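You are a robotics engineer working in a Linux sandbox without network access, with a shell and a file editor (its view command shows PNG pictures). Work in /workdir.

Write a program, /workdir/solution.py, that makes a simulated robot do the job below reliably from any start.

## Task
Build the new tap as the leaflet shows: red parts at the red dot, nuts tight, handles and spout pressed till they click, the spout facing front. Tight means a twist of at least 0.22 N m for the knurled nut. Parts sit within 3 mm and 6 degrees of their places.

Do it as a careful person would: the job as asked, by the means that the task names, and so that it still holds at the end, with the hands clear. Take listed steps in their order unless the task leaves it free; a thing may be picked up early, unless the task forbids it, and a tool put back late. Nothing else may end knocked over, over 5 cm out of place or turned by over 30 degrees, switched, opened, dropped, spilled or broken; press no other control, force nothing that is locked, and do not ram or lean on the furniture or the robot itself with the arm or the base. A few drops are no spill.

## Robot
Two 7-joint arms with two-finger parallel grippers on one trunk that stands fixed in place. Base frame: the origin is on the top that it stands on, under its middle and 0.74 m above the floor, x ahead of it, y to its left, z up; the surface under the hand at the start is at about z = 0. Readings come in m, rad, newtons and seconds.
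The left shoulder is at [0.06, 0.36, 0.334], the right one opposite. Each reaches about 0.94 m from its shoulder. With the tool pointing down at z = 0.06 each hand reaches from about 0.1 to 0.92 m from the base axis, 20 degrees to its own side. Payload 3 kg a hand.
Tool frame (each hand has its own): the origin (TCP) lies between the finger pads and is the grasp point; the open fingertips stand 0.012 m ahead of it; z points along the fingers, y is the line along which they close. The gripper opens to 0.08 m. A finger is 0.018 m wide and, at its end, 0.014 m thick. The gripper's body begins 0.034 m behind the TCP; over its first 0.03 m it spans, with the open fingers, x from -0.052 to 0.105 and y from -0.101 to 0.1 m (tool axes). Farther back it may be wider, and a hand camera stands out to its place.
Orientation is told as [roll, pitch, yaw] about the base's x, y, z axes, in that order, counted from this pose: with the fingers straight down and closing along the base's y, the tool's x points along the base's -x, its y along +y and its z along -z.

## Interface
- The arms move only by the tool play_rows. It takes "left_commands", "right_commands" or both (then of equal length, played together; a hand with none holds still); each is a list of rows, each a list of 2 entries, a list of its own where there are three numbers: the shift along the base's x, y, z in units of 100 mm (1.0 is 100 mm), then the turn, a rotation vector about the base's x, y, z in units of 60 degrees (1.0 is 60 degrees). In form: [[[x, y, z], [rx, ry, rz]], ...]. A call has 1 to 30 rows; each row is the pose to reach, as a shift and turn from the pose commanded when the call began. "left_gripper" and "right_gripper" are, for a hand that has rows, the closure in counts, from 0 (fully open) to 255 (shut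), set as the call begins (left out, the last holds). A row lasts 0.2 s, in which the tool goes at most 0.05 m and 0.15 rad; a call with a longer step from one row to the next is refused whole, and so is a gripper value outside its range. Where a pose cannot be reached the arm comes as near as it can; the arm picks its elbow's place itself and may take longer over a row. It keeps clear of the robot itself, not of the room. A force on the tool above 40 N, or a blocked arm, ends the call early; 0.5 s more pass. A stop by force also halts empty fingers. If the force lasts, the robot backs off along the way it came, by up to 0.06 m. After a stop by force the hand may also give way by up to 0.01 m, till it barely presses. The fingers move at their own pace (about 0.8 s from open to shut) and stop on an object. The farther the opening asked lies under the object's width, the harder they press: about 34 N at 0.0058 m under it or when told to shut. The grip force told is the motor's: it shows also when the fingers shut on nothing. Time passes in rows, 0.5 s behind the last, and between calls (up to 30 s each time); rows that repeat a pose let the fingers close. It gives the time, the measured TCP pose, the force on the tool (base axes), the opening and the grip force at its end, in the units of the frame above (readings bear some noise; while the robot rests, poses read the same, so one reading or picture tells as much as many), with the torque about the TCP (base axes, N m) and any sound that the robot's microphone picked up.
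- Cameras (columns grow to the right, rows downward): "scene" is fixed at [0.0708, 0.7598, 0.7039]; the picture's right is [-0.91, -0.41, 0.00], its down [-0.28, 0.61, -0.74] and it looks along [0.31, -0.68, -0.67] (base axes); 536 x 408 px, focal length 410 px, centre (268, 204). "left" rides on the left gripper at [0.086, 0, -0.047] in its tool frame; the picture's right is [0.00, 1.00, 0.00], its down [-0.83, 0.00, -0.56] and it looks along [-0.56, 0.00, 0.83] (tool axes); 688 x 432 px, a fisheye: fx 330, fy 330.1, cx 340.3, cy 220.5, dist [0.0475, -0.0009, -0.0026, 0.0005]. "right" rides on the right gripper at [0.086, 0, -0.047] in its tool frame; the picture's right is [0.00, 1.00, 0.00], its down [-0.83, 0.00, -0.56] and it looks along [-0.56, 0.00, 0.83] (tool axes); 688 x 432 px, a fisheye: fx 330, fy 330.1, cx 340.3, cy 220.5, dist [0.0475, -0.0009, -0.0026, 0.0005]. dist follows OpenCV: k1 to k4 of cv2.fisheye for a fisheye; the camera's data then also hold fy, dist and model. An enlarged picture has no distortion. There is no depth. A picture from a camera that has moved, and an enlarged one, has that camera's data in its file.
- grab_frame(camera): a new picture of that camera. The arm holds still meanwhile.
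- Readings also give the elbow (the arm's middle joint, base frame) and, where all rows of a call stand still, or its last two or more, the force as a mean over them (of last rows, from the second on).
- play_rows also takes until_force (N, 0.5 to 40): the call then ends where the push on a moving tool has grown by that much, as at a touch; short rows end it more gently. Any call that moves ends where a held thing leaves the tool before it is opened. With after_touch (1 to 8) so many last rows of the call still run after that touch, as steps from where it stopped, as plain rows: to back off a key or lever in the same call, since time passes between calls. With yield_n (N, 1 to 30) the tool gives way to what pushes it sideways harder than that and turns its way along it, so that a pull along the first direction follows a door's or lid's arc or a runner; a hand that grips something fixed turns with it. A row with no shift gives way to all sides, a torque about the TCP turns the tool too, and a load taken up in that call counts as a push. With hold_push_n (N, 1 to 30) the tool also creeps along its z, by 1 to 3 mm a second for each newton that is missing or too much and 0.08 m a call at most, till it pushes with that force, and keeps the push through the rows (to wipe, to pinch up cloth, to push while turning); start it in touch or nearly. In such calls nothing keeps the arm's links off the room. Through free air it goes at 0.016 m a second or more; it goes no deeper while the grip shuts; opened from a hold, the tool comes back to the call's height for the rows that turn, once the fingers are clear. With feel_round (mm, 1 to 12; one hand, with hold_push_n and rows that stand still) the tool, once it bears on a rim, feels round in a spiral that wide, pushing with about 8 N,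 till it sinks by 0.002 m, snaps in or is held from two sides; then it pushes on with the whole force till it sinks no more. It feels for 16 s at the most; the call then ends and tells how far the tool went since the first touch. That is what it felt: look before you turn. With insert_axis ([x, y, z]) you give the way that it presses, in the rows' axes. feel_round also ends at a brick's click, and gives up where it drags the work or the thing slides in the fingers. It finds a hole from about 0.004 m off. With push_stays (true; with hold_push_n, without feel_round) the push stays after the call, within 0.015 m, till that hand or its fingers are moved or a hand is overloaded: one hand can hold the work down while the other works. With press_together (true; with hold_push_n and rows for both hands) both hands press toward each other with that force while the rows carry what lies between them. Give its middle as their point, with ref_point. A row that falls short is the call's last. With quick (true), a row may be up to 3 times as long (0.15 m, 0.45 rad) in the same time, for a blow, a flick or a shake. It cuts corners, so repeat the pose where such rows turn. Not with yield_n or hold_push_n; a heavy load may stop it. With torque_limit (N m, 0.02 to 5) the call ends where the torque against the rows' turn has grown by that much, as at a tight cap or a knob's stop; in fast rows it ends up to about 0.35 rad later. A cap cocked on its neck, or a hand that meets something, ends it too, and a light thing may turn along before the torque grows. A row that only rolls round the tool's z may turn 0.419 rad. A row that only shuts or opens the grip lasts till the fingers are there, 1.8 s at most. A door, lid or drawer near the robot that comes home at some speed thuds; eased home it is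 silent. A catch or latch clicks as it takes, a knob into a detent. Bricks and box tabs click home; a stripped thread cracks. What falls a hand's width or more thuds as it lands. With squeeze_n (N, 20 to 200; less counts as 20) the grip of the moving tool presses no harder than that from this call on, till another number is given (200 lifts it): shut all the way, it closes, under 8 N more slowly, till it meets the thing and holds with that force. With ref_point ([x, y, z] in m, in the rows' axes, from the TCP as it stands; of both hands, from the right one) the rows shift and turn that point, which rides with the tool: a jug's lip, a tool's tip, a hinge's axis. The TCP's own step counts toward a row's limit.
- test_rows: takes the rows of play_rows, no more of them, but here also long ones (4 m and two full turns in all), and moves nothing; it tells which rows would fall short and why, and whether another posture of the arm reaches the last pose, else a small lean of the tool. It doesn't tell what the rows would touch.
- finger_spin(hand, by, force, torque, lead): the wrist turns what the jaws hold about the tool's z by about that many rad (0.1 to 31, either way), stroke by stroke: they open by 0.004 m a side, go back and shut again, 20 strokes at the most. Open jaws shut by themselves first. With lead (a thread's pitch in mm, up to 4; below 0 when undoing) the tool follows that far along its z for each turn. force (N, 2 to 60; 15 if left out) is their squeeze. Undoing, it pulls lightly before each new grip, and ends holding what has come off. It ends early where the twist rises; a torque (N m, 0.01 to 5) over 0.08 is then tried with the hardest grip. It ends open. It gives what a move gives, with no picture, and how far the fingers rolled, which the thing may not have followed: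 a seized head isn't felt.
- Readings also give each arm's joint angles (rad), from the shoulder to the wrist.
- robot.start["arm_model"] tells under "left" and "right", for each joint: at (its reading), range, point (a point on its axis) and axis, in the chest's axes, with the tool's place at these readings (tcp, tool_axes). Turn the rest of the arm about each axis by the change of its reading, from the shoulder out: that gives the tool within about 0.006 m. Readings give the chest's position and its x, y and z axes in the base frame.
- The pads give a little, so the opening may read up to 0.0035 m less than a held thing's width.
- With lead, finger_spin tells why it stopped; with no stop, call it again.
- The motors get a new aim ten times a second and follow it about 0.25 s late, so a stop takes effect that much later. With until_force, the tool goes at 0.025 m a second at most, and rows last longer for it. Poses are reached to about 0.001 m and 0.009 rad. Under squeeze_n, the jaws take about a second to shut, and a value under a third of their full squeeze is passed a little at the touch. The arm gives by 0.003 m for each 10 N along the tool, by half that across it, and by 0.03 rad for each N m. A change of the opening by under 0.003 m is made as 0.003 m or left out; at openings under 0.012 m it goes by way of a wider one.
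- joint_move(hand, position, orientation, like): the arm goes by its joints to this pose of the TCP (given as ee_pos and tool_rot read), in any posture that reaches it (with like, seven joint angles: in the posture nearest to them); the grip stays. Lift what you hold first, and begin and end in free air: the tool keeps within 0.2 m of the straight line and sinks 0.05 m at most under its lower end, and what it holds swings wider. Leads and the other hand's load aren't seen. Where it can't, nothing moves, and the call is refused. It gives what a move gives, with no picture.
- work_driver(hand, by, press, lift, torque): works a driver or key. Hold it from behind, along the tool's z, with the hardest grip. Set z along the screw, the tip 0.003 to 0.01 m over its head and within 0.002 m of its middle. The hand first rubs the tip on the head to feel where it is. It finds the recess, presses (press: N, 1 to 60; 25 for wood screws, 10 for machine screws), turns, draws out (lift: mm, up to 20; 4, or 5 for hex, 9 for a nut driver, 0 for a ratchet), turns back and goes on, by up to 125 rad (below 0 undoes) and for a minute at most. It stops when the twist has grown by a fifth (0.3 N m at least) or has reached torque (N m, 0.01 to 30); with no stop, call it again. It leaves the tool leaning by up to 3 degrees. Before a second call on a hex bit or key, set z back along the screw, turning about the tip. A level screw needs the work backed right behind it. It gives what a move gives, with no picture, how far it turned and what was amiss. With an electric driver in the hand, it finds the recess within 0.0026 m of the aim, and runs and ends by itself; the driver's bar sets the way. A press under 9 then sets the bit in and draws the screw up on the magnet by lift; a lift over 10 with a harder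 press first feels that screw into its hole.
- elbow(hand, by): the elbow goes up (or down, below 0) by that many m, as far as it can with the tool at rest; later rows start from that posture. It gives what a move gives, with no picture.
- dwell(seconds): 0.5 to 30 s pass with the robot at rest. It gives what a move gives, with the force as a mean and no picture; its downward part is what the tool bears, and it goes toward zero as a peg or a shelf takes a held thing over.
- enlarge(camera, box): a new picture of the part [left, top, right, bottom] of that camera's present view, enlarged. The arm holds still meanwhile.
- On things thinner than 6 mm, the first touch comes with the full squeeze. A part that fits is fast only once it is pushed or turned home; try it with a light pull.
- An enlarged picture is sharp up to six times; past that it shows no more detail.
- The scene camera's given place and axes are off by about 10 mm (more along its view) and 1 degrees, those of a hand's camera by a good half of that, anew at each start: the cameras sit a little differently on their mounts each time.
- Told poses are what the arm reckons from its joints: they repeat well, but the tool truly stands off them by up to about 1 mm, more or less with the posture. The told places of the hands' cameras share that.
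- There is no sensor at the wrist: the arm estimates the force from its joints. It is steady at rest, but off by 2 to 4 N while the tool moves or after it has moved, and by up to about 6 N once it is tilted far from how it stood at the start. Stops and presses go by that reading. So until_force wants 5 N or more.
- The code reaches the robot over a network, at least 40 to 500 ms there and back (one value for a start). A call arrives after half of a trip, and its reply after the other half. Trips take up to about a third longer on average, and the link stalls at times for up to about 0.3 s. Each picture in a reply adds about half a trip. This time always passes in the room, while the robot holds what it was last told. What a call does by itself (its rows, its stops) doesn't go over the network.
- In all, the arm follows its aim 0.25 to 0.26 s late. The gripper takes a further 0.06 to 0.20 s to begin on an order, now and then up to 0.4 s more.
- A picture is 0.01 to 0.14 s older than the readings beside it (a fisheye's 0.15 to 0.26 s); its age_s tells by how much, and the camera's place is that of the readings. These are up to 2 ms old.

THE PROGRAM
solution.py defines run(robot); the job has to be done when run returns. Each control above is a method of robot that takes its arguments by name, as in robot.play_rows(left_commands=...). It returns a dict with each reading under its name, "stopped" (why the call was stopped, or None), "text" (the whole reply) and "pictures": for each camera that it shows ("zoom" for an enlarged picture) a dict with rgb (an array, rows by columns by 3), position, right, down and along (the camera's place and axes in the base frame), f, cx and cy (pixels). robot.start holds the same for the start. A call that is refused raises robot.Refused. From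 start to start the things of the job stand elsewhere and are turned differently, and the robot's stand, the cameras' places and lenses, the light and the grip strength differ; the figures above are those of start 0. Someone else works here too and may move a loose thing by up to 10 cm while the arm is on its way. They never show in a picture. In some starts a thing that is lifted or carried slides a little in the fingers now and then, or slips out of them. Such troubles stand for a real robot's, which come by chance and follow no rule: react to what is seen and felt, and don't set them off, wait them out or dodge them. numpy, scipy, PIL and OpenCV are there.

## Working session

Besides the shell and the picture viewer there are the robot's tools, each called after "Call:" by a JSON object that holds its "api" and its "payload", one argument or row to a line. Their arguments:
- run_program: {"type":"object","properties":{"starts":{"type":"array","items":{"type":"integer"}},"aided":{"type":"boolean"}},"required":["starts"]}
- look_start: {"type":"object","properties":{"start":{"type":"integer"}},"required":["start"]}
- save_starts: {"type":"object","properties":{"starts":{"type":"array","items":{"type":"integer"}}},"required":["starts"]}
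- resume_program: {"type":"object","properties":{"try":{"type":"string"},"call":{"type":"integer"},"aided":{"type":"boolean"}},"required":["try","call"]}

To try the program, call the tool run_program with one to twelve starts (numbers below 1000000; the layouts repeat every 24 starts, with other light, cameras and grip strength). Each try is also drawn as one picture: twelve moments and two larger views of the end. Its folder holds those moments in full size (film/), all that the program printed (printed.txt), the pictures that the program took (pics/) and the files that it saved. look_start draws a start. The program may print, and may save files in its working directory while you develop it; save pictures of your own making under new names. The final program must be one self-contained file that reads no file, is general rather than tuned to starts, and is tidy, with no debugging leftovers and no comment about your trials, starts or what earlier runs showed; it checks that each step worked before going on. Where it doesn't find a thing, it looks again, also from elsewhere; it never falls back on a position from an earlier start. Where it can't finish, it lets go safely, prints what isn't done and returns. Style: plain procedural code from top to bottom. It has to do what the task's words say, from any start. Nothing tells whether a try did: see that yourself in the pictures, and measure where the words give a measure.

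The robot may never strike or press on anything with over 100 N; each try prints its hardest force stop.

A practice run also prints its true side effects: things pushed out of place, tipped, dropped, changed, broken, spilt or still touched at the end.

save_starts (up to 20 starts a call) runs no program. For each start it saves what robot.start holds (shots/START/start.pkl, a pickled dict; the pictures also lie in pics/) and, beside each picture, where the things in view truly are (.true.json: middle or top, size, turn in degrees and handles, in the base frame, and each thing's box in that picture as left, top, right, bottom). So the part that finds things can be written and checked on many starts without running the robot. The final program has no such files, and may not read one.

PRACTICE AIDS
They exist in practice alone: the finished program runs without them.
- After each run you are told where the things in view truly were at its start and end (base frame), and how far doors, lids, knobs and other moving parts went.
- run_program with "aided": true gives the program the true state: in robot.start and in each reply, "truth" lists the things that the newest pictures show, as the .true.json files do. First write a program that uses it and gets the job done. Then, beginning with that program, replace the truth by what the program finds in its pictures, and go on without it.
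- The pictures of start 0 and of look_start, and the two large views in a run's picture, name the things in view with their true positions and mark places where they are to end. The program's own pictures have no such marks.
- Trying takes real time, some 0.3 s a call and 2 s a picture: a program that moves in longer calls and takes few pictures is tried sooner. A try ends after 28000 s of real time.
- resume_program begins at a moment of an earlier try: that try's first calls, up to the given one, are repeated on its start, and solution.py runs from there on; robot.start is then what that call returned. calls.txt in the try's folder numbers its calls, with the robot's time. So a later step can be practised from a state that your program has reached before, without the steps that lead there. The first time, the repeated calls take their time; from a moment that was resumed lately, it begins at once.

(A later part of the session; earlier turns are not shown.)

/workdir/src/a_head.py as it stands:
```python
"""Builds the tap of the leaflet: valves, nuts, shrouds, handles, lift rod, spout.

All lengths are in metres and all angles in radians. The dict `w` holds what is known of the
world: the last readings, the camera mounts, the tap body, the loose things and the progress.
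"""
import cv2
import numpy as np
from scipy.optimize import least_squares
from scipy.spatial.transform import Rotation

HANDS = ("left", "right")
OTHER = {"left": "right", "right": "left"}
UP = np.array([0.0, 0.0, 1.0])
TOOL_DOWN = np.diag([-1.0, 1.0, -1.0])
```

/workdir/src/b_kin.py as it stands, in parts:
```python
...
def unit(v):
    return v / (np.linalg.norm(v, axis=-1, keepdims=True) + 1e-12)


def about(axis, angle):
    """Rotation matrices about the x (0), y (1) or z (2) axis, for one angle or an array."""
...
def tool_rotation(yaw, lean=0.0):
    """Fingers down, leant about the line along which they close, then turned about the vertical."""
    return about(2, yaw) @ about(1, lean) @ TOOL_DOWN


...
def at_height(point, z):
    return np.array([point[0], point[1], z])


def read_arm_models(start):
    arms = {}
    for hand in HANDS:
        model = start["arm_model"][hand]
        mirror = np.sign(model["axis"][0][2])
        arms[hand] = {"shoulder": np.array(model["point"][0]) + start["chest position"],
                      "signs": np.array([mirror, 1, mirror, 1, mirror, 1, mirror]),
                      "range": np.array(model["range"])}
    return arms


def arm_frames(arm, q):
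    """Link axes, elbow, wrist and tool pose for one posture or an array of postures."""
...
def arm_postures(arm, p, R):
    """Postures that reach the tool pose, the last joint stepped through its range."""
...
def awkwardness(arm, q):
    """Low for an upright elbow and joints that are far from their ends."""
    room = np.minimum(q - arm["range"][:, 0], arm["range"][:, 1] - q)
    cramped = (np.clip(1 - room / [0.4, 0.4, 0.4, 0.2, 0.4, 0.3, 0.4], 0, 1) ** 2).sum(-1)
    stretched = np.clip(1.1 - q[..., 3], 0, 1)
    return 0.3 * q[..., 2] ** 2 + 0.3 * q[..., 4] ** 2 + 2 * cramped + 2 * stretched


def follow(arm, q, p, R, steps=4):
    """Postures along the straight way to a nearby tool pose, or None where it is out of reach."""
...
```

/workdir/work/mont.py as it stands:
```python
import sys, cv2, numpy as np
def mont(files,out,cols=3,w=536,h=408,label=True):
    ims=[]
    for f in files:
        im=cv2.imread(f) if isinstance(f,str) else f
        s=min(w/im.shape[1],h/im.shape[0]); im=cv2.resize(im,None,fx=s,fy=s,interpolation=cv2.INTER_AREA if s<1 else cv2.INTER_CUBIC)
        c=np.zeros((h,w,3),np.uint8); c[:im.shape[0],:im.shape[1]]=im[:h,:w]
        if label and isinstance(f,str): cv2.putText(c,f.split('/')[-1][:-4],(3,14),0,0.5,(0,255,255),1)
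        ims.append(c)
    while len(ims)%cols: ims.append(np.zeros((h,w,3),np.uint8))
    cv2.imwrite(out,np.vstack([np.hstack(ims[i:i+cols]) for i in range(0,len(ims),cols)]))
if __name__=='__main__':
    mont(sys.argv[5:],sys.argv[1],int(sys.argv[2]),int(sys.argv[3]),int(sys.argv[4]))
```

Call:
{"api": "resume_program", "payload": {
  "try": "011_start3",
  "call": 96,
  "aided": true
}}

```text
start 3: the program ran to its end; ended at 260 s after 53 calls; force stops 1, the hardest at 43 N; side effects: newtap spout is still touched; picture: runs/014_start3/film.png
truly, at the start (base frame, m): red valve middle [0.437, 0.126, 0.03], turned -113.0 degrees; chrome shroud middle [0.274, 0.328, 0.018], turned 62.0 degrees; blue valve middle [0.159, 0.149, 0.03], turned 154.0 degrees; chrome shroud middle [0.162, -0.01, 0.018], turned -4.0 degrees; lift rod middle [0.417, -0.192, 0.046], turned -114.0 degrees; knurled nut middle [0.358, 0.165, 0.008], turned -121.0 degrees; red tap handle middle [0.248, -0.345, 0.016], turned -55.0 degrees; knurled nut middle [0.37, 0.34, 0.008], turned -79.0 degrees; blue tap handle middle [0.181, -0.151, 0.016], turned 148.0 degrees; curved spout middle [0.363, -0.31, 0.083], turned -24.0 degrees; leaflet middle [0.617, -0.006, 0.133], turned -87.0 degrees; parts block middle [0.396, -0.236, 0.014], turned -114.0 degrees
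truly, at the end (base frame, m): red valve middle [0.288, 0.037, 0.094], turned -114.0 degrees; chrome shroud middle [0.274, 0.328, 0.018], turned 62.0 degrees; blue valve middle [0.159, 0.149, 0.03], turned 154.0 degrees; chrome shroud middle [0.288, 0.037, 0.082], turned -6.0 degrees; lift rod middle [0.507, 0.022, 0.005], turned 177.0 degrees; knurled nut middle [0.287, 0.037, 0.086], turned -124.0 degrees; red tap handle middle [0.248, -0.345, 0.016], turned -55.0 degrees; knurled nut middle [0.37, 0.34, 0.008], turned -79.0 degrees; blue tap handle middle [0.288, 0.037, 0.124], turned 147.0 degrees; curved spout middle [0.242, -0.018, 0.224], turned -86.0 degrees; parts block middle [0.315, -0.019, 0.146], turned 173.0 degrees; leaflet middle [0.617, -0.006, 0.133], turned -87.0 degrees
p [0.3093, -0.0132, 0.1751] rot [0.0, 0.002, 1.619] F [0.3, 0.7, -0.4] T [0.0, -0.01, 0.02] w 0.0128 gf 32.2 q [0.585, -0.084, 0.37, 2.632, 0.052, 0.59, -0.71]
      truth lift rod [0.31, -0.015, 0.138] 93.0 3 [0.098, 0.179] {}
STOP stopped in row 6 (right hand): the force on the tool changed by as much as was asked; the commanded pose now lies on the row's line, as far along as the tool got
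in right t 235.5 p [0.3101, -0.0131, 0.1646] rot [0.0, 0.002, 1.619] F [0.6, 0.3, -0.3] T [-0.1, 0.06, -0.06] w 0.0128 gf 32.0 q [0.579, -0.054, 0.372, 2.634, 0.033, 0.559, -0.696]
   >> stopped in row 6 (right hand): the force on the tool changed by as much as was asked; the commanded pose now lies on the row's line, as far along as the tool got
      truth lift rod [0.31, -0.015, 0.128] 93.0 4 [0.088, 0.168] {}
      truth lift rod [0.507, 0.022, 0.005] 177.0 86 [-0.007, 0.018] {}
pre right t 247.9 p [0.3767, -0.2785, 0.1299] rot [0.0, -0.001, 1.152] F [0.8, 0.5, 0.3] T [0.02, 0.05, 0.01] w 0.0448 gf 0.0 q [0.265, -0.206, -0.014, 2.957, -0.007, 0.391, -0.895]
      truth curved spout [0.363, -0.31, 0.083] -24.0 4 [0.0, 0.166] {}
      truth parts block [0.396, -0.236, 0.014] -114.0 0 [0.0, 0.028] {}
grip right t 250.3 p [0.3766, -0.2785, 0.1298] rot [0.0, -0.001, 1.152] F [0.8, 0.5, 0.3] T [0.03, 0.05, 0.01] w 0.0176 gf 32.5 q [0.265, -0.206, -0.016, 2.957, -0.007, 0.391, -0.895]
      truth curved spout [0.363, -0.31, 0.083] -23.0 4 [0.0, 0.166] {}
      truth parts block [0.396, -0.236, 0.014] -114.0 0 [0.0, 0.028] {}
lift right t 252.6 p [0.3768, -0.2796, 0.1594] rot [0.0, 0.002, 1.152] F [0.3, 0.7, -4.5] T [-0.1, 0.04, -0.1] w 0.0177 gf 32.2 q [0.262, -0.323, -0.014, 2.95, -0.012, 0.517, -0.894]
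      truth curved spout [0.363, -0.311, 0.113] -23.0 4 [0.029, 0.196] {}
      truth parts block [0.397, -0.238, 0.043] -116.0 2 [0.028, 0.059] {}
STOP stopped in row 3 (right hand): the force on the tool passed its limit at 43 N (the readings are from after the stop); the commanded pose is now the measured one
over right t 258.8 p [0.2806, -0.0143, 0.2637] rot [0.005, 0.068, 0.047] F [1.2, 1.9, -4.8] T [-0.17, 0.18, -0.08] w 0.0179 gf 32.2 q [0.803, -0.309, 0.18, 2.581, 0.141, 0.908, 0.838]
   >> stops so far: 1, the hardest at 43 N
   >> stopped in row 3 (right hand): the force on the tool passed its limit at 43 N (the readings are from after the stop); the commanded pose is now the measured one
      truth curved spout [0.242, -0.018, 0.223] -86.0 2 [0.142, 0.305] {}
```

```bash
cd /workdir && cat runs/014_start3/printed.txt | cut -c1-170 | sed 's/; the commanded pose.*//' 
```

```text
pre left t 187.1 p [0.1802, -0.1507, 0.0223] rot [0.0, -0.002, -1.526] F [-0.8, 2.5, 1.5] T [-0.15, 0.12, 0.17] w 0.0647 gf 0.1 q [1.232, 0.536, 0.089, 2.271, -0.136, 0.3
grip left t 189.0 p [0.1803, -0.1507, 0.0225] rot [0.0, -0.002, -1.526] F [-1.4, 2.3, 1.0] T [-0.13, 0.09, 0.15] w 0.0419 gf 31.8 q [1.23, 0.536, 0.089, 2.271, -0.136, 0.
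      truth blue tap handle [0.181, -0.151, 0.016] 148.0 0 [0.0, 0.031] {}
over left t 193.8 p [0.2867, 0.0362, 0.1595] rot [0.002, 0.0, -1.529] F [1.0, 0.0, 0.6] T [0.11, 0.06, 0.31] w 0.0419 gf 31.3 q [0.939, -0.122, 0.023, 2.74, 0.002, 0.524,
      truth blue tap handle [0.287, 0.036, 0.153] 147.0 0 [0.137, 0.168] {}
STOP stopped in row 10 (left hand): the force on the tool changed by as much as was asked
in left t 196.8 p [0.2877, 0.0359, 0.145] rot [0.002, 0.0, -1.52] F [0.3, 1.0, 0.5] T [0.06, 0.11, 0.19] w 0.0419 gf 31.0 q [0.935, -0.075, 0.024, 2.74, 0.0, 0.476, -0.56
   >> stopped in row 10 (left hand): the force on the tool changed by as much as was asked
      truth blue tap handle [0.288, 0.036, 0.138] 147.0 0 [0.123, 0.154] {}
push10 left t 199.5 p [0.2878, 0.0363, 0.1445] rot [0.002, 0.002, -1.52] F [-1.1, 4.6, 9.4] T [0.03, 0.2, 0.21] w 0.0419 gf 31.6 q [0.934, -0.075, 0.024, 2.74, 0.0, 0.476
      truth blue tap handle [0.288, 0.037, 0.138] 147.0 0 [0.122, 0.153] {}
push20 left t 202.2 p [0.2874, 0.0368, 0.137] rot [0.002, 0.0, -1.52] F [1.0, -0.3, 0.1] T [0.09, 0.15, 0.3] w 0.0419 gf 31.6 q [0.932, -0.051, 0.026, 2.744, -0.002, 0.45
      truth blue tap handle [0.288, 0.037, 0.13] 147.0 0 [0.114, 0.146] {}
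push28 left t 204.9 p [0.2877, 0.0369, 0.131] rot [0.0, 0.0, -1.52] F [-4.6, 12.4, 26.1] T [0.05, 0.17, 0.29] w 0.0419 gf 31.6 q [0.93, -0.033, 0.028, 2.744, 0.002, 0.431
   >> heard: snap
      truth blue tap handle [0.288, 0.037, 0.124] 147.0 0 [0.109, 0.14] {}
pull left t 207.0 p [0.2877, 0.0369, 0.131] rot [0.0, 0.0, -1.522] F [-2.5, 8.5, 14.9] T [0.0, 0.09, 0.5] w 0.0419 gf 31.8 q [0.929, -0.033, 0.028, 2.745, 0.003, 0.429, -
      truth blue tap handle [0.288, 0.037, 0.124] 147.0 0 [0.109, 0.14] {}
      truth blue tap handle [0.288, 0.037, 0.124] 147.0 0 [0.109, 0.14] {}
pre right t 221.3 p [0.4159, -0.1932, 0.0825] rot [0.0, -0.002, -1.99] F [0.0, 1.0, 0.1] T [-0.07, 0.04, 0.01] w 0.0347 gf 0.0 q [-1.18, -0.744, 1.838, 2.627, 1.262, 0.75
      truth lift rod [0.417, -0.192, 0.046] -114.0 3 [0.006, 0.087] {}
      truth curved spout [0.363, -0.31, 0.083] -24.0 4 [0.0, 0.166] {}
      truth parts block [0.396, -0.236, 0.014] -114.0 0 [0.0, 0.028] {}
grip right t 223.2 p [0.4159, -0.1932, 0.0825] rot [0.0, 0.0, -1.99] F [0.0, 1.0, 0.3] T [-0.07, 0.04, 0.0] w 0.0129 gf 32.5 q [-1.18, -0.744, 1.838, 2.625, 1.262, 0.756,
      truth lift rod [0.416, -0.192, 0.046] -114.0 2 [0.006, 0.086] {}
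      truth curved spout [0.363, -0.31, 0.083] -24.0 4 [0.0, 0.166] {}
      truth parts block [0.396, -0.236, 0.014] -114.0 0 [0.0, 0.028] {}
lift right t 226.0 p [0.4158, -0.1935, 0.1148] rot [0.0, 0.0, -1.99] F [-0.3, 0.6, -0.1] T [-0.1, -0.11, -0.12] w 0.0128 gf 32.2 q [-1.061, -0.73, 1.681, 2.649, 1.159, 0.
      truth lift rod [0.416, -0.192, 0.078] -114.0 3 [0.038, 0.119] {}
      truth curved spout [0.363, -0.31, 0.083] -24.0 4 [0.0, 0.166] {}
      truth parts block [0.396, -0.236, 0.014] -114.0 0 [0.0, 0.028] {}
      truth lift rod [0.416, -0.193, 0.194] -114.0 3 [0.154, 0.234] {}
      truth curved spout [0.363, -0.31, 0.083] -24.0 4 [0.0, 0.166] {}
over right t 233.2 p [0.3093, -0.0132, 0.1751] rot [0.0, 0.002, 1.619] F [0.3, 0.7, -0.4] T [0.0, -0.01, 0.02] w 0.0128 gf 32.2 q [0.585, -0.084, 0.37, 2.632, 0.052, 0.59
      truth lift rod [0.31, -0.015, 0.138] 93.0 3 [0.098, 0.179] {}
STOP stopped in row 6 (right hand): the force on the tool changed by as much as was asked
in right t 235.5 p [0.3101, -0.0131, 0.1646] rot [0.0, 0.002, 1.619] F [0.6, 0.3, -0.3] T [-0.1, 0.06, -0.06] w 0.0128 gf 32.0 q [0.579, -0.054, 0.372, 2.634, 0.033, 0.55
   >> stopped in row 6 (right hand): the force on the tool changed by as much as was asked
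      truth lift rod [0.31, -0.015, 0.128] 93.0 4 [0.088, 0.168] {}
      truth lift rod [0.507, 0.022, 0.005] 177.0 86 [-0.007, 0.018] {}
pre right t 247.9 p [0.3767, -0.2785, 0.1299] rot [0.0, -0.001, 1.152] F [0.8, 0.5, 0.3] T [0.02, 0.05, 0.01] w 0.0448 gf 0.0 q [0.265, -0.206, -0.014, 2.957, -0.007, 0.3
      truth curved spout [0.363, -0.31, 0.083] -24.0 4 [0.0, 0.166] {}
      truth parts block [0.396, -0.236, 0.014] -114.0 0 [0.0, 0.028] {}
grip right t 250.3 p [0.3766, -0.2785, 0.1298] rot [0.0, -0.001, 1.152] F [0.8, 0.5, 0.3] T [0.03, 0.05, 0.01] w 0.0176 gf 32.5 q [0.265, -0.206, -0.016, 2.957, -0.007, 0
      truth curved spout [0.363, -0.31, 0.083] -23.0 4 [0.0, 0.166] {}
      truth parts block [0.396, -0.236, 0.014] -114.0 0 [0.0, 0.028] {}
lift right t 252.6 p [0.3768, -0.2796, 0.1594] rot [0.0, 0.002, 1.152] F [0.3, 0.7, -4.5] T [-0.1, 0.04, -0.1] w 0.0177 gf 32.2 q [0.262, -0.323, -0.014, 2.95, -0.012, 0.
      truth curved spout [0.363, -0.311, 0.113] -23.0 4 [0.029, 0.196] {}
      truth parts block [0.397, -0.238, 0.043] -116.0 2 [0.028, 0.059] {}
STOP stopped in row 3 (right hand): the force on the tool passed its limit at 43 N (the readings are from after the stop)
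over right t 258.8 p [0.2806, -0.0143, 0.2637] rot [0.005, 0.068, 0.047] F [1.2, 1.9, -4.8] T [-0.17, 0.18, -0.08] w 0.0179 gf 32.2 q [0.803, -0.309, 0.18, 2.581, 0.141, 
   >> stops so far: 1, the hardest at 43 N
   >> stopped in row 3 (right hand): the force on the tool passed its limit at 43 N (the readings are from after the stop)
      truth curved spout [0.242, -0.018, 0.223] -86.0 2 [0.142, 0.305] {}
```

```bash
cd /workdir && ls runs/014_start3/pics/*.png | wc -l; cat -n runs/014_start3/calls.txt | tail -55 | awk '{printf "%s %s %s; ", $2,$3,$5}'; python3 work/mont.py work/m.png 4 480 440 $(ls runs/014_start3/pics/*.png | tail -16)
```

```text
16
95 177.0 play_rows; 96 178.3 play_rows; 97 179.2 play_rows; 98 181.5 joint_move; 99 183.8 joint_move; 100 184.9 play_rows; 101 185.1 grab_frame; 102 187.1 play_rows; 103 189.0 play_rows; 104 190.7 play_rows; 105 192.4 joint_move; 106 193.8 play_rows; 107 194.0 enlarge; 108 196.8 play_rows; 109 199.5 play_rows; 110 202.2 play_rows; 111 204.9 play_rows; 112 205.2 enlarge; 113 207.0 play_rows; 114 208.6 play_rows; 115 209.9 play_rows; 116 210.1 enlarge; 117 213.2 joint_move; 118 216.4 joint_move; 119 217.8 play_rows; 120 218.0 grab_frame; 121 219.6 play_rows; 122 219.9 enlarge; 123 221.3 play_rows; 124 223.2 play_rows; 125 223.4 enlarge; 126 226.0 play_rows; 127 226.2 enlarge; 128 227.7 play_rows; 129 231.9 joint_move; 130 233.2 play_rows; 131 233.5 enlarge; 132 235.5 play_rows; 133 235.8 enlarge; 134 237.2 play_rows; 135 238.5 play_rows; 136 238.8 grab_frame; 137 240.5 joint_move; 138 241.6 play_rows; 139 241.8 grab_frame; 140 247.9 play_rows; 141 248.1 grab_frame; 142 250.3 play_rows; 143 252.6 play_rows; 144 252.8 grab_frame; 145 254.4 play_rows; 146 257.7 joint_move; 147 258.8 play_rows; 148 259.0 grab_frame; 149 259.4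 enlarge; 
```

View /workdir/work/m.png

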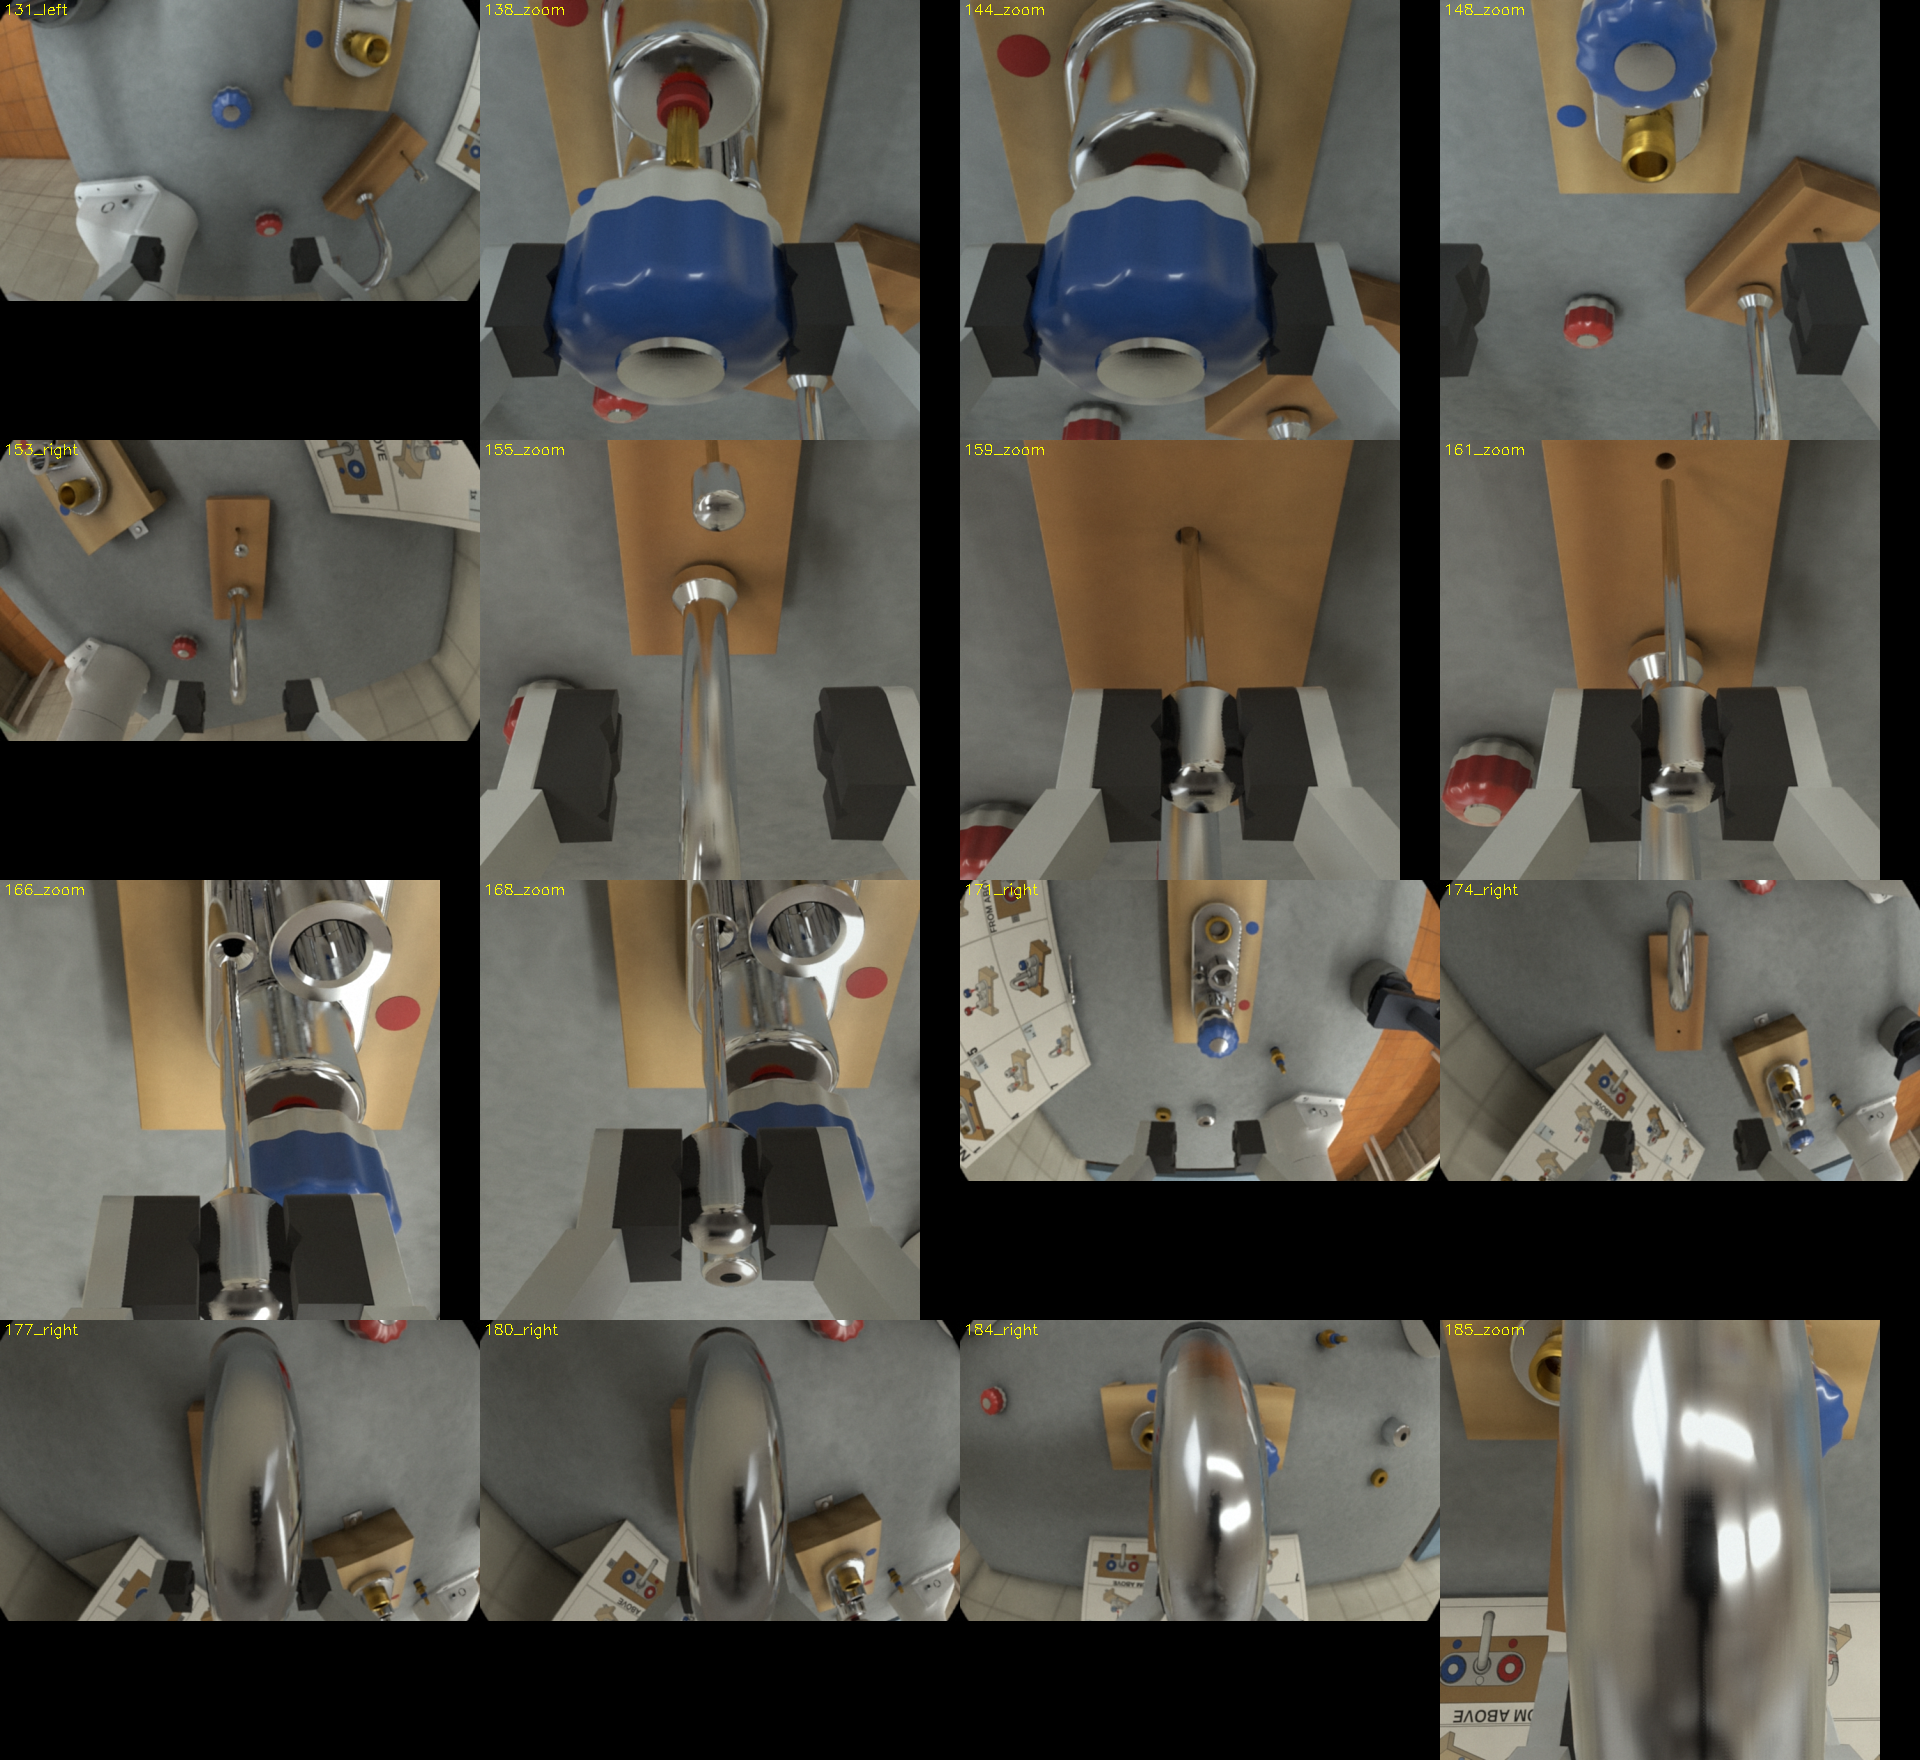

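```bash
cd /workdir && cat > src/c_room.py <<'E'


# ---------------------------------------------------------------------------------------------
# Clearance: the robot is a set of balls (x, y, z, radius), the room a set of solids
# ---------------------------------------------------------------------------------------------

def solid(centre, half, radius=0.0, axes=np.eye(3)):
    """A box whose outline is widened by a radius: with no length and width, a cylinder."""
    return np.concatenate([centre, half, [radius], np.ravel(axes)])


def post(point, radius, low, high):
    return solid(at_height(point, (low + high) / 2), [0, 0, (high - low) / 2], radius)


def clearance(balls, solids):
    """Least gap between the balls (..., n, 4) and the solids."""
    least = np.full(balls.shape[:-2], 1.0)
    for s in solids:
        out = np.abs((balls[..., :3] - s[:3]) @ s[7:].reshape(3, 3)) - s[3:6]
        side = np.hypot(np.maximum(out[..., 0], 0), np.maximum(out[..., 1], 0))
        side += np.minimum(np.maximum(out[..., 0], out[..., 1]), 0) - s[6]
        gap = np.hypot(np.maximum(side, 0), np.maximum(out[..., 2], 0))
        gap += np.minimum(np.maximum(side, out[..., 2]), 0)
        least = np.minimum(least, (gap - balls[..., 3]).min(-1))
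    return least


def ball_gap(a, b):
    apart = np.linalg.norm(a[..., :, None, :3] - b[..., None, :, :3], axis=-1)
    return (apart - a[..., :, None, 3] - b[..., None, :, 3]).min((-1, -2))


def ball_grid(xs, ys, zs, radius):
    return [(x, y, z, radius) for x in xs for y in ys for z in zs]


def hand_balls(opening):
    """Fingers, gripper body and camera in the tool frame."""
    sides = np.array([-1.0, 1.0])
    pad = opening / 2
    return np.array(
        ball_grid(0.0065 * sides, np.outer(sides, [pad + 0.003, pad + 0.011]).ravel(), [0.0095, 0.0], 0.0035)
        + ball_grid(0.003 * sides, sides * (pad + 0.011), [-0.011], 0.008)
        + ball_grid([0.0], sides * (pad + 0.015), [-0.026], 0.013)
        + ball_grid(0.009 * sides, np.linspace(-0.09, 0.09, 11), [-0.047], 0.013)
        + ball_grid([0.0], np.linspace(-0.075, 0.075, 5), [-0.082], 0.032)
        + ball_grid([-0.04], 0.005 * sides, [-0.056, -0.072], 0.015)
        + ball_grid([0.055, 0.078, 0.097], [0.0], [-0.06, -0.076], 0.018))


def placed(balls, p, R):
    """Balls of a frame that stands at p, R; both may be arrays of poses."""
    centres = np.asarray(p)[..., None, :] + balls[:, :3] @ np.swapaxes(R, -1, -2)
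    return np.concatenate([centres, np.broadcast_to(balls[:, 3:], centres.shape[:-1] + (1,))], -1)


def arm_balls(arm, q):
    """Balls of the upper arm, of the elbow with the forearm, and of the wrist."""
    f = arm_frames(arm, q)
    upper = placed(np.array(ball_grid([0], [0], [0.1, 0.17, 0.24], 0.06)), arm["shoulder"], f["upper"])
    fore = placed(np.array(ball_grid([0], [-0.06, 0.06], [0], 0.06)
                           + ball_grid([-0.0825], [0], [0.08, 0.15, 0.22, 0.29], 0.06)), f["elbow"], f["fore"])
    joint = placed(np.array(ball_grid([0], [-0.055, 0.055], [0], 0.055)), f["wrist"], f["flange"])
    flange = placed(np.array(ball_grid([0], [0], [-0.135, -0.175, -0.215, -0.255], 0.046)
                             + ball_grid([0], [-0.06, 0.06], [-0.13], 0.03)), f["p"], f["R"])
    return upper, fore, np.concatenate([joint, flange], -2)


def pedestal(arm):
    x, y, z = arm["shoulder"]
    return [solid([x - 0.041, y, 0.02], [0.093, 0.075, 0.02], 0.02), post([x, y], 0.07, 0.0, 0.15),
            post([x, y], 0.06, 0.15, z), post([x, y], 0.1, z - 0.06, z + 0.06)]


def mast():
    return [post([-0.01, 0.0], 0.047, 0.0, 0.085), solid([-0.03, 0.0, 0.098], [0.1, 0.025, 0.014]),
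            solid([-0.05, 0.0, 0.5], [0.0, 0.0, 0.42], 0.028, about(1, -0.1))]


def posture_gap(w, hand, q, solids, tool):
    """Least gap in these postures to the room and the robot; the links keep a wider berth."""
    arm, other = w["arms"][hand], w["arms"][OTHER[hand]]
    f = arm_frames(arm, q)
    upper, fore, wrist = arm_balls(arm, q)
    links = np.concatenate([upper, fore, wrist], -2)
    front = np.concatenate([wrist, placed(tool, f["p"], f["R"])], -2)
    trunk = pedestal(other) + mast()
    idle = np.concatenate(arm_balls(other, w["rest"][OTHER[hand]]))
    return np.min([clearance(links, solids + trunk) - 0.012, clearance(front, solids),
                   clearance(front, trunk + pedestal(arm)) - 0.005, ball_gap(front, upper) - 0.005,
                   ball_gap(links, idle) - 0.02], 0)


def best_posture(w, hand, p, R, solids, tool, gap):
    """The most comfortable posture that reaches a tool pose with that gap, and its cost."""
    arm = w["arms"][hand]
    options = arm_postures(arm, p, R)
    cost = awkwardness(arm, options) + 0.03 * ((options - joints(w, hand)) ** 2).sum(1)
    order = np.argsort(cost)
    for batch in (order[:1], order[1:60:3]):
        if len(batch):
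            clear = batch[posture_gap(w, hand, options[batch], solids, tool) > gap]
            if len(clear):
                return options[clear[0]], cost[clear[0]]
    return None, np.inf
E
cat > src/d_move.py <<'E'


# ---------------------------------------------------------------------------------------------
# Motion
# ---------------------------------------------------------------------------------------------

def tool_pose(w, hand):
    reading = w["reading"]
    turn = Rotation.from_euler("xyz", reading[hand + "_tool_rot"]).as_matrix()
    return np.array(reading[hand + "_ee_pos"]), turn @ TOOL_DOWN


def joints(w, hand):
    return np.array(w["reading"][hand + "_joint angles"])


def opening(w, hand):
    return w["reading"][hand + "_grip_width"]


def take_reading(w, hand, reply, p, R):
    """Keeps a move's readings and the pose now commanded. True if the move went to its end."""
    w["reading"] = reply
    w["clicked"] = w["clicked"] or any(line.startswith("heard") and ("snap" in line or "click" in line)
                                       for line in reply["text"].splitlines())
    complete = not reply["stopped"] and "out of reach" not in reply["text"]
    w["aim"][hand] = (p, R) if complete else tool_pose(w, hand)
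    return complete


def play(robot, w, hand, poses, **options):
    """Plays tool poses as rows. True if the last one was reached."""
    p0, R0 = w["aim"][hand]
    rows = [[((p - p0) * 10).tolist(), (Rotation.from_matrix(R @ R0.T).as_rotvec() * 3 / np.pi).tolist()]
            for p, R in poses]
    reply = robot.play_rows(**{hand + "_commands": rows}, **options)
    complete = take_reading(w, hand, reply, *poses[-1])
    if "on the row's line" in reply["text"]:
        way = poses[-1][0] - p0
        along = unit(way) * (unit(way) @ (tool_pose(w, hand)[0] - p0))
        turned = not np.allclose(poses[-1][1], R0, atol=0.01)
        w["aim"][hand] = (p0 + along, tool_pose(w, hand)[1] if turned else R0)
    return complete


def glide(robot, w, hand, p, R=None, step=0.03, **options):
    """Moves the tool in a straight line. True if it got there."""
    p0, R0 = w["aim"][hand]
    turn = np.zeros(3) if R is None else Rotation.from_matrix(R @ R0.T).as_rotvec()
    count = int(max(1, np.ceil(np.linalg.norm(p - p0) / step), np.ceil(np.linalg.norm(turn) / 0.14)))
    poses = [(p0 + share * (p - p0), Rotation.from_rotvec(share * turn).as_matrix() @ R0)
             for share in np.arange(1, count + 1) / count]
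    return all(play(robot, w, hand, poses[i:i + 30], **options) for i in range(0, count, 30))


def shift(robot, w, hand, by, **options):
    return glide(robot, w, hand, w["aim"][hand][0] + by, **options)


def set_fingers(robot, w, hand, width):
    counts = int(round(255 * (1 - np.clip(width / 0.08, 0, 1))))
    play(robot, w, hand, [w["aim"][hand]], **{hand + "_gripper": counts})


def way_is_clear(w, hand, way, solids, tool):
    """Checks the postures in between; near its ends the way may be as tight as they are."""
    steps = [np.linspace(a, b, int(np.abs(b - a).max() / 0.06) + 2) for a, b in zip(way, way[1:])]
    gaps = posture_gap(w, hand, np.concatenate(steps), solids, tool)
    index = np.arange(len(gaps))
    needed = np.minimum(gaps[0] - 0.003 + 0.002 * index, gaps[-1] - 0.003 + 0.002 * index[::-1])
    return bool((gaps > np.minimum(needed, 0.02)).all())


def raised(arm, q, by):
    f = arm_frames(arm, q)
    way = follow(arm, q, f["p"] + by * UP, f["R"])
    return [] if way is None else [way[-1]]


def clear_ways(w, hand, goal, solids, tool):
    """Yields clear ways in joint space: straight, lifted, or through a posture high in front."""
    arm, begin = w["arms"][hand], joints(w, hand)
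    middles = [[]] + [[np.array([q1, q2, 0.0, bend, 0.0, np.pi - bend - q2, (begin[6] + goal[6]) / 2])]
                      for q2, bend in ((-0.3, 2.2), (-0.5, 1.9))
                      for q1 in ((begin[0] + goal[0]) / 2, 0.5)]
    for middle in middles:
        for lift in (0.0, 0.04, 0.08, 0.16):
            ends = [raised(arm, q, lift) if lift else [] for q in (begin, goal)]
            way = [begin] + ends[0] + middle + ends[1] + [goal]
            if way_is_clear(w, hand, way, solids, tool):
                yield way


def travel(robot, w, hand, goal, solids, tool):
    """Takes the arm to a posture by its joints, in short legs. True if it got there."""
    arm = w["arms"][hand]
    way = next(clear_ways(w, hand, goal, solids, tool), None)
    if way is None:
        return False
    for a, b in zip(way, way[1:]):
        legs = int(np.abs((b - a) * [1, 1, 1, 1, 0.7, 0.7, 0.3]).max() / 1.2) + 1
        for q in np.linspace(a, b, legs + 1)[1:]:
            f = arm_frames(arm, q)
            angles = Rotation.from_matrix(f["R"] @ TOOL_DOWN).as_euler("xyz")
            try:
                reply = robot.joint_move(hand=hand, position=f["p"].tolist(), orientation=angles.tolist(),
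                                         like=q.tolist())
            except robot.Refused:
                return False
            if not take_reading(w, hand, reply, f["p"], f["R"]):
                return False
    return True
E
cat > work/build.py <<'E'
import sys,glob
files=sys.argv[1:]
open('/workdir/solution.py','w').write(''.join(open(f).read() for f in files))
E
cat > work/exp15.py <<'E'

import pickle
PARKED = np.array([0.0, -0.41, 0.0, 1.32, 0.0, 2.23, 0.0])
def run(robot):
    w={"arms":read_arm_models(robot.start),"reading":robot.start,"clicked":False,"rest":{h:PARKED for h in HANDS}}
    w["aim"]={h:tool_pose(w,h) for h in HANDS}
    solids=[solid([0.3,0,0],[1,1,0.17]),solid([0.8,0,0],[0.35,1,0.27]),solid([1.0,0,0],[0.38,1,1.0])]
    tool=hand_balls(0.08); data=[]
    w["rest"]["left"]=joints(w,"left")
    print(travel(robot,w,"right",PARKED,solids,tool)); w["rest"]["left"]=PARKED
    for hand,sg in (("left",1),("right",-1)):
        for cam in ((0.33,0.42*sg,0.52),(0.3,0.15*sg,0.52),(0.27,-0.1*sg,0.5)):
            best=None
            for yaw in (0.0,np.pi):
                R=tool_rotation(yaw,0.597); p=np.array(cam)-R@[0.086,0,-0.047]
                q,c=best_posture(w,hand,p,R,solids,tool,0.02)
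                if q is not None and (best is None or c<best[1]): best=(q,c,yaw)
            if best is None: print("no view",hand,cam); continue
            ok=travel(robot,w,hand,best[0],solids,tool)
            p,R=tool_pose(w,hand)
            print(hand,cam,ok,np.round(best[0],2),round(best[1],2),best[2],np.round(joints(w,hand)-best[0],2),np.round((p-w["aim"][hand][0])*1000,1))
            data.append(dict(hand=hand,p=p,R=R,pic=robot.grab_frame(camera=hand)["pictures"][hand],truth=w["reading"].get("truth")))
        print(travel(robot,w,hand,PARKED,solids,tool))
    pickle.dump(data,open("data.pkl","wb"))
E
python3 work/build.py src/a_head.py src/b_kin.py src/c_room.py src/d_move.py work/exp15.py
cat > work/fake.py <<'E'
import pickle,sys,numpy as np,time
from scipy.spatial.transform import Rotation
class Refused(Exception): pass
class Fake:
    Refused=Refused
    def __init__(s,n):
        s.start=pickle.load(open(f'/workdir/shots/{n}/start.pkl','rb')); s.r=dict(s.start); s.r['text']=''; s.r['stopped']=None
    def joint_move(s,hand,position,orientation,like):
        s.r=dict(s.r); s.r[hand+'_ee_pos']=position; s.r[hand+'_tool_rot']=orientation; s.r[hand+'_joint angles']=like; print('   jm',hand,np.round(position,2)); return s.r
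    def grab_frame(s,camera): return {'pictures':{camera:None}}
if __name__=='__main__':
    g={}; exec(open('/workdir/solution.py').read(),g); t=time.time(); g['run'](Fake(int(sys.argv[1]))); print(time.time()-t)
E
cd /tmp && python3 /workdir/work/fake.py 3
```

```text
   jm right [ 0.52 -0.37  0.41]
   jm right [ 0.35 -0.36  0.75]
True
   jm left [0.37 0.42 0.43]
left (0.33, 0.42, 0.52) True [-0.08 -0.35 -0.05  2.15 -0.09  1.94 -0.12] 0.05 0.0 [0. 0. 0. 0. 0. 0. 0.] [0. 0. 0.]
   jm left [0.34 0.15 0.43]
left (0.3, 0.15, 0.52) True [ 0.48 -0.3  -0.01  2.12  0.27  1.86  0.48] 0.05 0.0 [0. 0. 0. 0. 0. 0. 0.] [0. 0. 0.]
   jm left [ 0.31 -0.1   0.41]
left (0.27, -0.1, 0.5) True [0.86 0.11 0.03 1.73 0.45 1.69 0.85] 0.08 0.0 [0. 0. 0. 0. 0. 0. 0.] [0. 0. 0.]
   jm left [0.35 0.36 0.75]
True
   jm right [ 0.37 -0.42  0.43]
right (0.33, -0.42, 0.52) True [-0.17 -0.35  0.03  2.15 -0.07  1.93 -0.15] 0.03 0.0 [0. 0. 0. 0. 0. 0. 0.] [0. 0. 0.]
   jm right [ 0.34 -0.15  0.43]
right (0.3, -0.15, 0.52) True [ 0.48 -0.3  -0.01  2.12  0.27  1.86  0.48] 0.05 0.0 [0. 0. 0. 0. 0. 0. 0.] [0. 0. 0.]
   jm right [0.31 0.1  0.41]
right (0.27, 0.1, 0.5) True [0.86 0.11 0.03 1.73 0.45 1.69 0.85] 0.08 0.0 [0. 0. 0. 0. 0. 0. 0.] [0. 0. 0.]
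   jm right [ 0.35 -0.36  0.75]
True
0.13172531127929688
```

Call:
{"api": "run_program", "payload": {
  "starts": [29,41]
}}

```text
start 29: the program ran to its end; ended at 30 s after 16 calls; force stops 0; side effects: none; picture: runs/015_start29/film.png
truly, at the start (base frame, m): red valve middle [0.45, 0.428, 0.03], turned -85.0 degrees; chrome shroud middle [0.154, 0.125, 0.018], turned 51.0 degrees; blue valve middle [0.245, 0.256, 0.03], turned 141.0 degrees; chrome shroud middle [0.373, 0.439, 0.018], turned 146.0 degrees; lift rod middle [0.414, -0.052, 0.046], turned -97.0 degrees; knurled nut middle [0.221, 0.345, 0.008], turned -130.0 degrees; red tap handle middle [0.091, -0.121, 0.016], turned -120.0 degrees; knurled nut middle [0.259, 0.534, 0.008], turned 113.0 degrees; blue tap handle middle [0.149, 0.013, 0.016], turned -72.0 degrees; curved spout middle [0.398, -0.18, 0.083], turned -7.0 degrees; leaflet middle [0.602, 0.054, 0.133], turned -99.0 degrees; parts block middle [0.407, -0.1, 0.014], turned -97.0 degrees
truly, at the end (base frame, m): red valve middle [0.45, 0.428, 0.03], turned -85.0 degrees; chrome shroud middle [0.154, 0.125, 0.018], turned 51.0 degrees; blue valve middle [0.245, 0.256, 0.03], turned 141.0 degrees; chrome shroud middle [0.373, 0.439, 0.018], turned 146.0 degrees; lift rod middle [0.414, -0.052, 0.046], turned -97.0 degrees; knurled nut middle [0.221, 0.345, 0.008], turned -130.0 degrees; red tap handle middle [0.091, -0.121, 0.016], turned -120.0 degrees; knurled nut middle [0.259, 0.534, 0.008], turned 113.0 degrees; blue tap handle middle [0.149, 0.013, 0.016], turned -72.0 degrees; curved spout middle [0.398, -0.18, 0.083], turned -7.0 degrees
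True
left (0.33, 0.42, 0.52) True [-0.17 -0.35  0.03  2.15 -0.07  1.93 -0.15] 0.04 0.0 [ 0. -0. -0.  0.  0. -0.  0.] [ 0.3 -0.2  0.3]
left (0.3, 0.15, 0.52) True [ 0.48 -0.3  -0.01  2.12  0.27  1.86  0.48] 0.05 0.0 [-0.01  0.    0.01 -0.   -0.   -0.   -0.  ] [ 0.3 -0.4  0. ]
left (0.27, -0.1, 0.5) True [0.86 0.11 0.03 1.73 0.45 1.69 0.85] 0.08 0.0 [-0.02 -0.    0.02  0.01 -0.   -0.    0.  ] [ 0.1  1.2 -0.3]
True
right (0.33, -0.42, 0.52) True [-0.17 -0.35  0.03  2.15 -0.07  1.93 -0.15] 0.03 0.0 [ 0.02  0.   -0.02 -0.   -0.    0.    0.01] [ 0.2  0.7 -0.4]
right (0.3, -0.15, 0.52) True [ 0.48 -0.3  -0.01  2.12  0.27  1.86  0.48] 0.05 0.0 [-0.02 -0.    0.01  0.    0.   -0.   -0.  ] [-0.  -0.8 -0.3]
right (0.27, 0.1, 0.5) True [0.86 0.11 0.03 1.73 0.45 1.69 0.85] 0.08 0.0 [-0.08  0.    0.08 -0.   -0.01  0.    0.01] [0.2 0.  0.5]
True

start 41: the program ran to its end; ended at 25 s after 17 calls; force stops 0; side effects: none; picture: runs/015_start41/film.png
truly, at the start (base frame, m): red valve middle [0.373, -0.089, 0.03], turned 66.0 degrees; chrome shroud middle [0.458, 0.078, 0.018], turned 76.0 degrees; blue valve middle [0.414, -0.016, 0.03], turned 176.0 degrees; chrome shroud middle [0.115, -0.163, 0.018], turned -72.0 degrees; lift rod middle [0.45, -0.381, 0.046], turned -76.0 degrees; knurled nut middle [0.208, -0.012, 0.008], turned -123.0 degrees; red tap handle middle [0.226, -0.561, 0.016], turned -76.0 degrees; knurled nut middle [0.397, 0.039, 0.008], turned -80.0 degrees; blue tap handle middle [0.395, -0.267, 0.016], turned -115.0 degrees; curved spout middle [0.48, -0.506, 0.083], turned 14.0 degrees; parts block middle [0.46, -0.428, 0.014], turned -76.0 degrees; leaflet middle [0.646, -0.293, 0.133], turned -90.0 degrees
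truly, at the end (base frame, m): red valve middle [0.373, -0.089, 0.03], turned 66.0 degrees; chrome shroud middle [0.458, 0.078, 0.018], turned 76.0 degrees; blue valve middle [0.414, -0.016, 0.03], turned 176.0 degrees; chrome shroud middle [0.115, -0.163, 0.018], turned -72.0 degrees; lift rod middle [0.45, -0.381, 0.046], turned -76.0 degrees; knurled nut middle [0.208, -0.012, 0.008], turned -123.0 degrees; red tap handle middle [0.226, -0.561, 0.016], turned -76.0 degrees; knurled nut middle [0.397, 0.039, 0.008], turned -80.0 degrees; blue tap handle middle [0.395, -0.267, 0.016], turned -115.0 degrees; curved spout middle [0.48, -0.506, 0.083], turned 14.0 degrees
True
left (0.33, 0.42, 0.52) True [-0.08 -0.35 -0.05  2.15 -0.09  1.94 -0.12] 0.07 0.0 [ 0.  0. -0. -0.  0.  0.  0.] [ 0.2 -0.7  0. ]
left (0.3, 0.15, 0.52) True [ 0.48 -0.3  -0.01  2.12  0.27  1.86  0.48] 0.05 0.0 [-0.02 -0.    0.01 -0.    0.    0.   -0.01] [0.5 0.6 0.2]
left (0.27, -0.1, 0.5) True [0.86 0.11 0.03 1.73 0.45 1.69 0.85] 0.08 0.0 [-0.1   0.    0.1   0.   -0.01 -0.    0.01] [-0.5  0.3 -0.3]
True
right (0.33, -0.42, 0.52) True [-0.17 -0.35  0.03  2.15 -0.07  1.93 -0.15] 0.03 0.0 [ 0.01  0.   -0.01  0.   -0.   -0.    0.01] [-0.1 -0.5 -0.3]
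right (0.3, -0.15, 0.52) True [ 0.48 -0.3  -0.01  2.12  0.27  1.86  0.48] 0.05 0.0 [-0.01  0.    0.01 -0.    0.    0.    0.  ] [-0.4  0.1  0.4]
right (0.27, 0.1, 0.5) True [0.85 0.11 0.03 1.73 0.45 1.69 0.85] 0.08 0.0 [-0.09  0.    0.1  -0.   -0.01 -0.01  0.01] [-0.9  0.6 -0.4]
True
```

```bash
cd /workdir && ls runs | tail -3; python3 work/mont.py work/m.png 3 660 415 runs/*_start29/pics/*_{left,right}.png runs/*_start41/pics/*_{left,right}.png; ls runs/*_start29/pics/
```

```text
014_start3
015_start29
015_start41
000_left.json
000_left.png
000_right.json
000_right.png
000_scene.json
000_scene.png
005_left.json
005_left.png
008_left.json
008_left.png
010_left.json
010_left.png
014_right.json
014_right.png
017_right.json
017_right.png
019_right.json
019_right.png
```

```bash
cd /workdir && python3 work/mont.py work/m.png 3 640 402 $(ls runs/*_start29/pics/0[0-9][0-9]_{left,right}.png | grep -v 000_) $(ls runs/*_start41/pics/0[0-9][0-9]_{left,right}.png | grep -v 000_)
```

```text
(no output)
```

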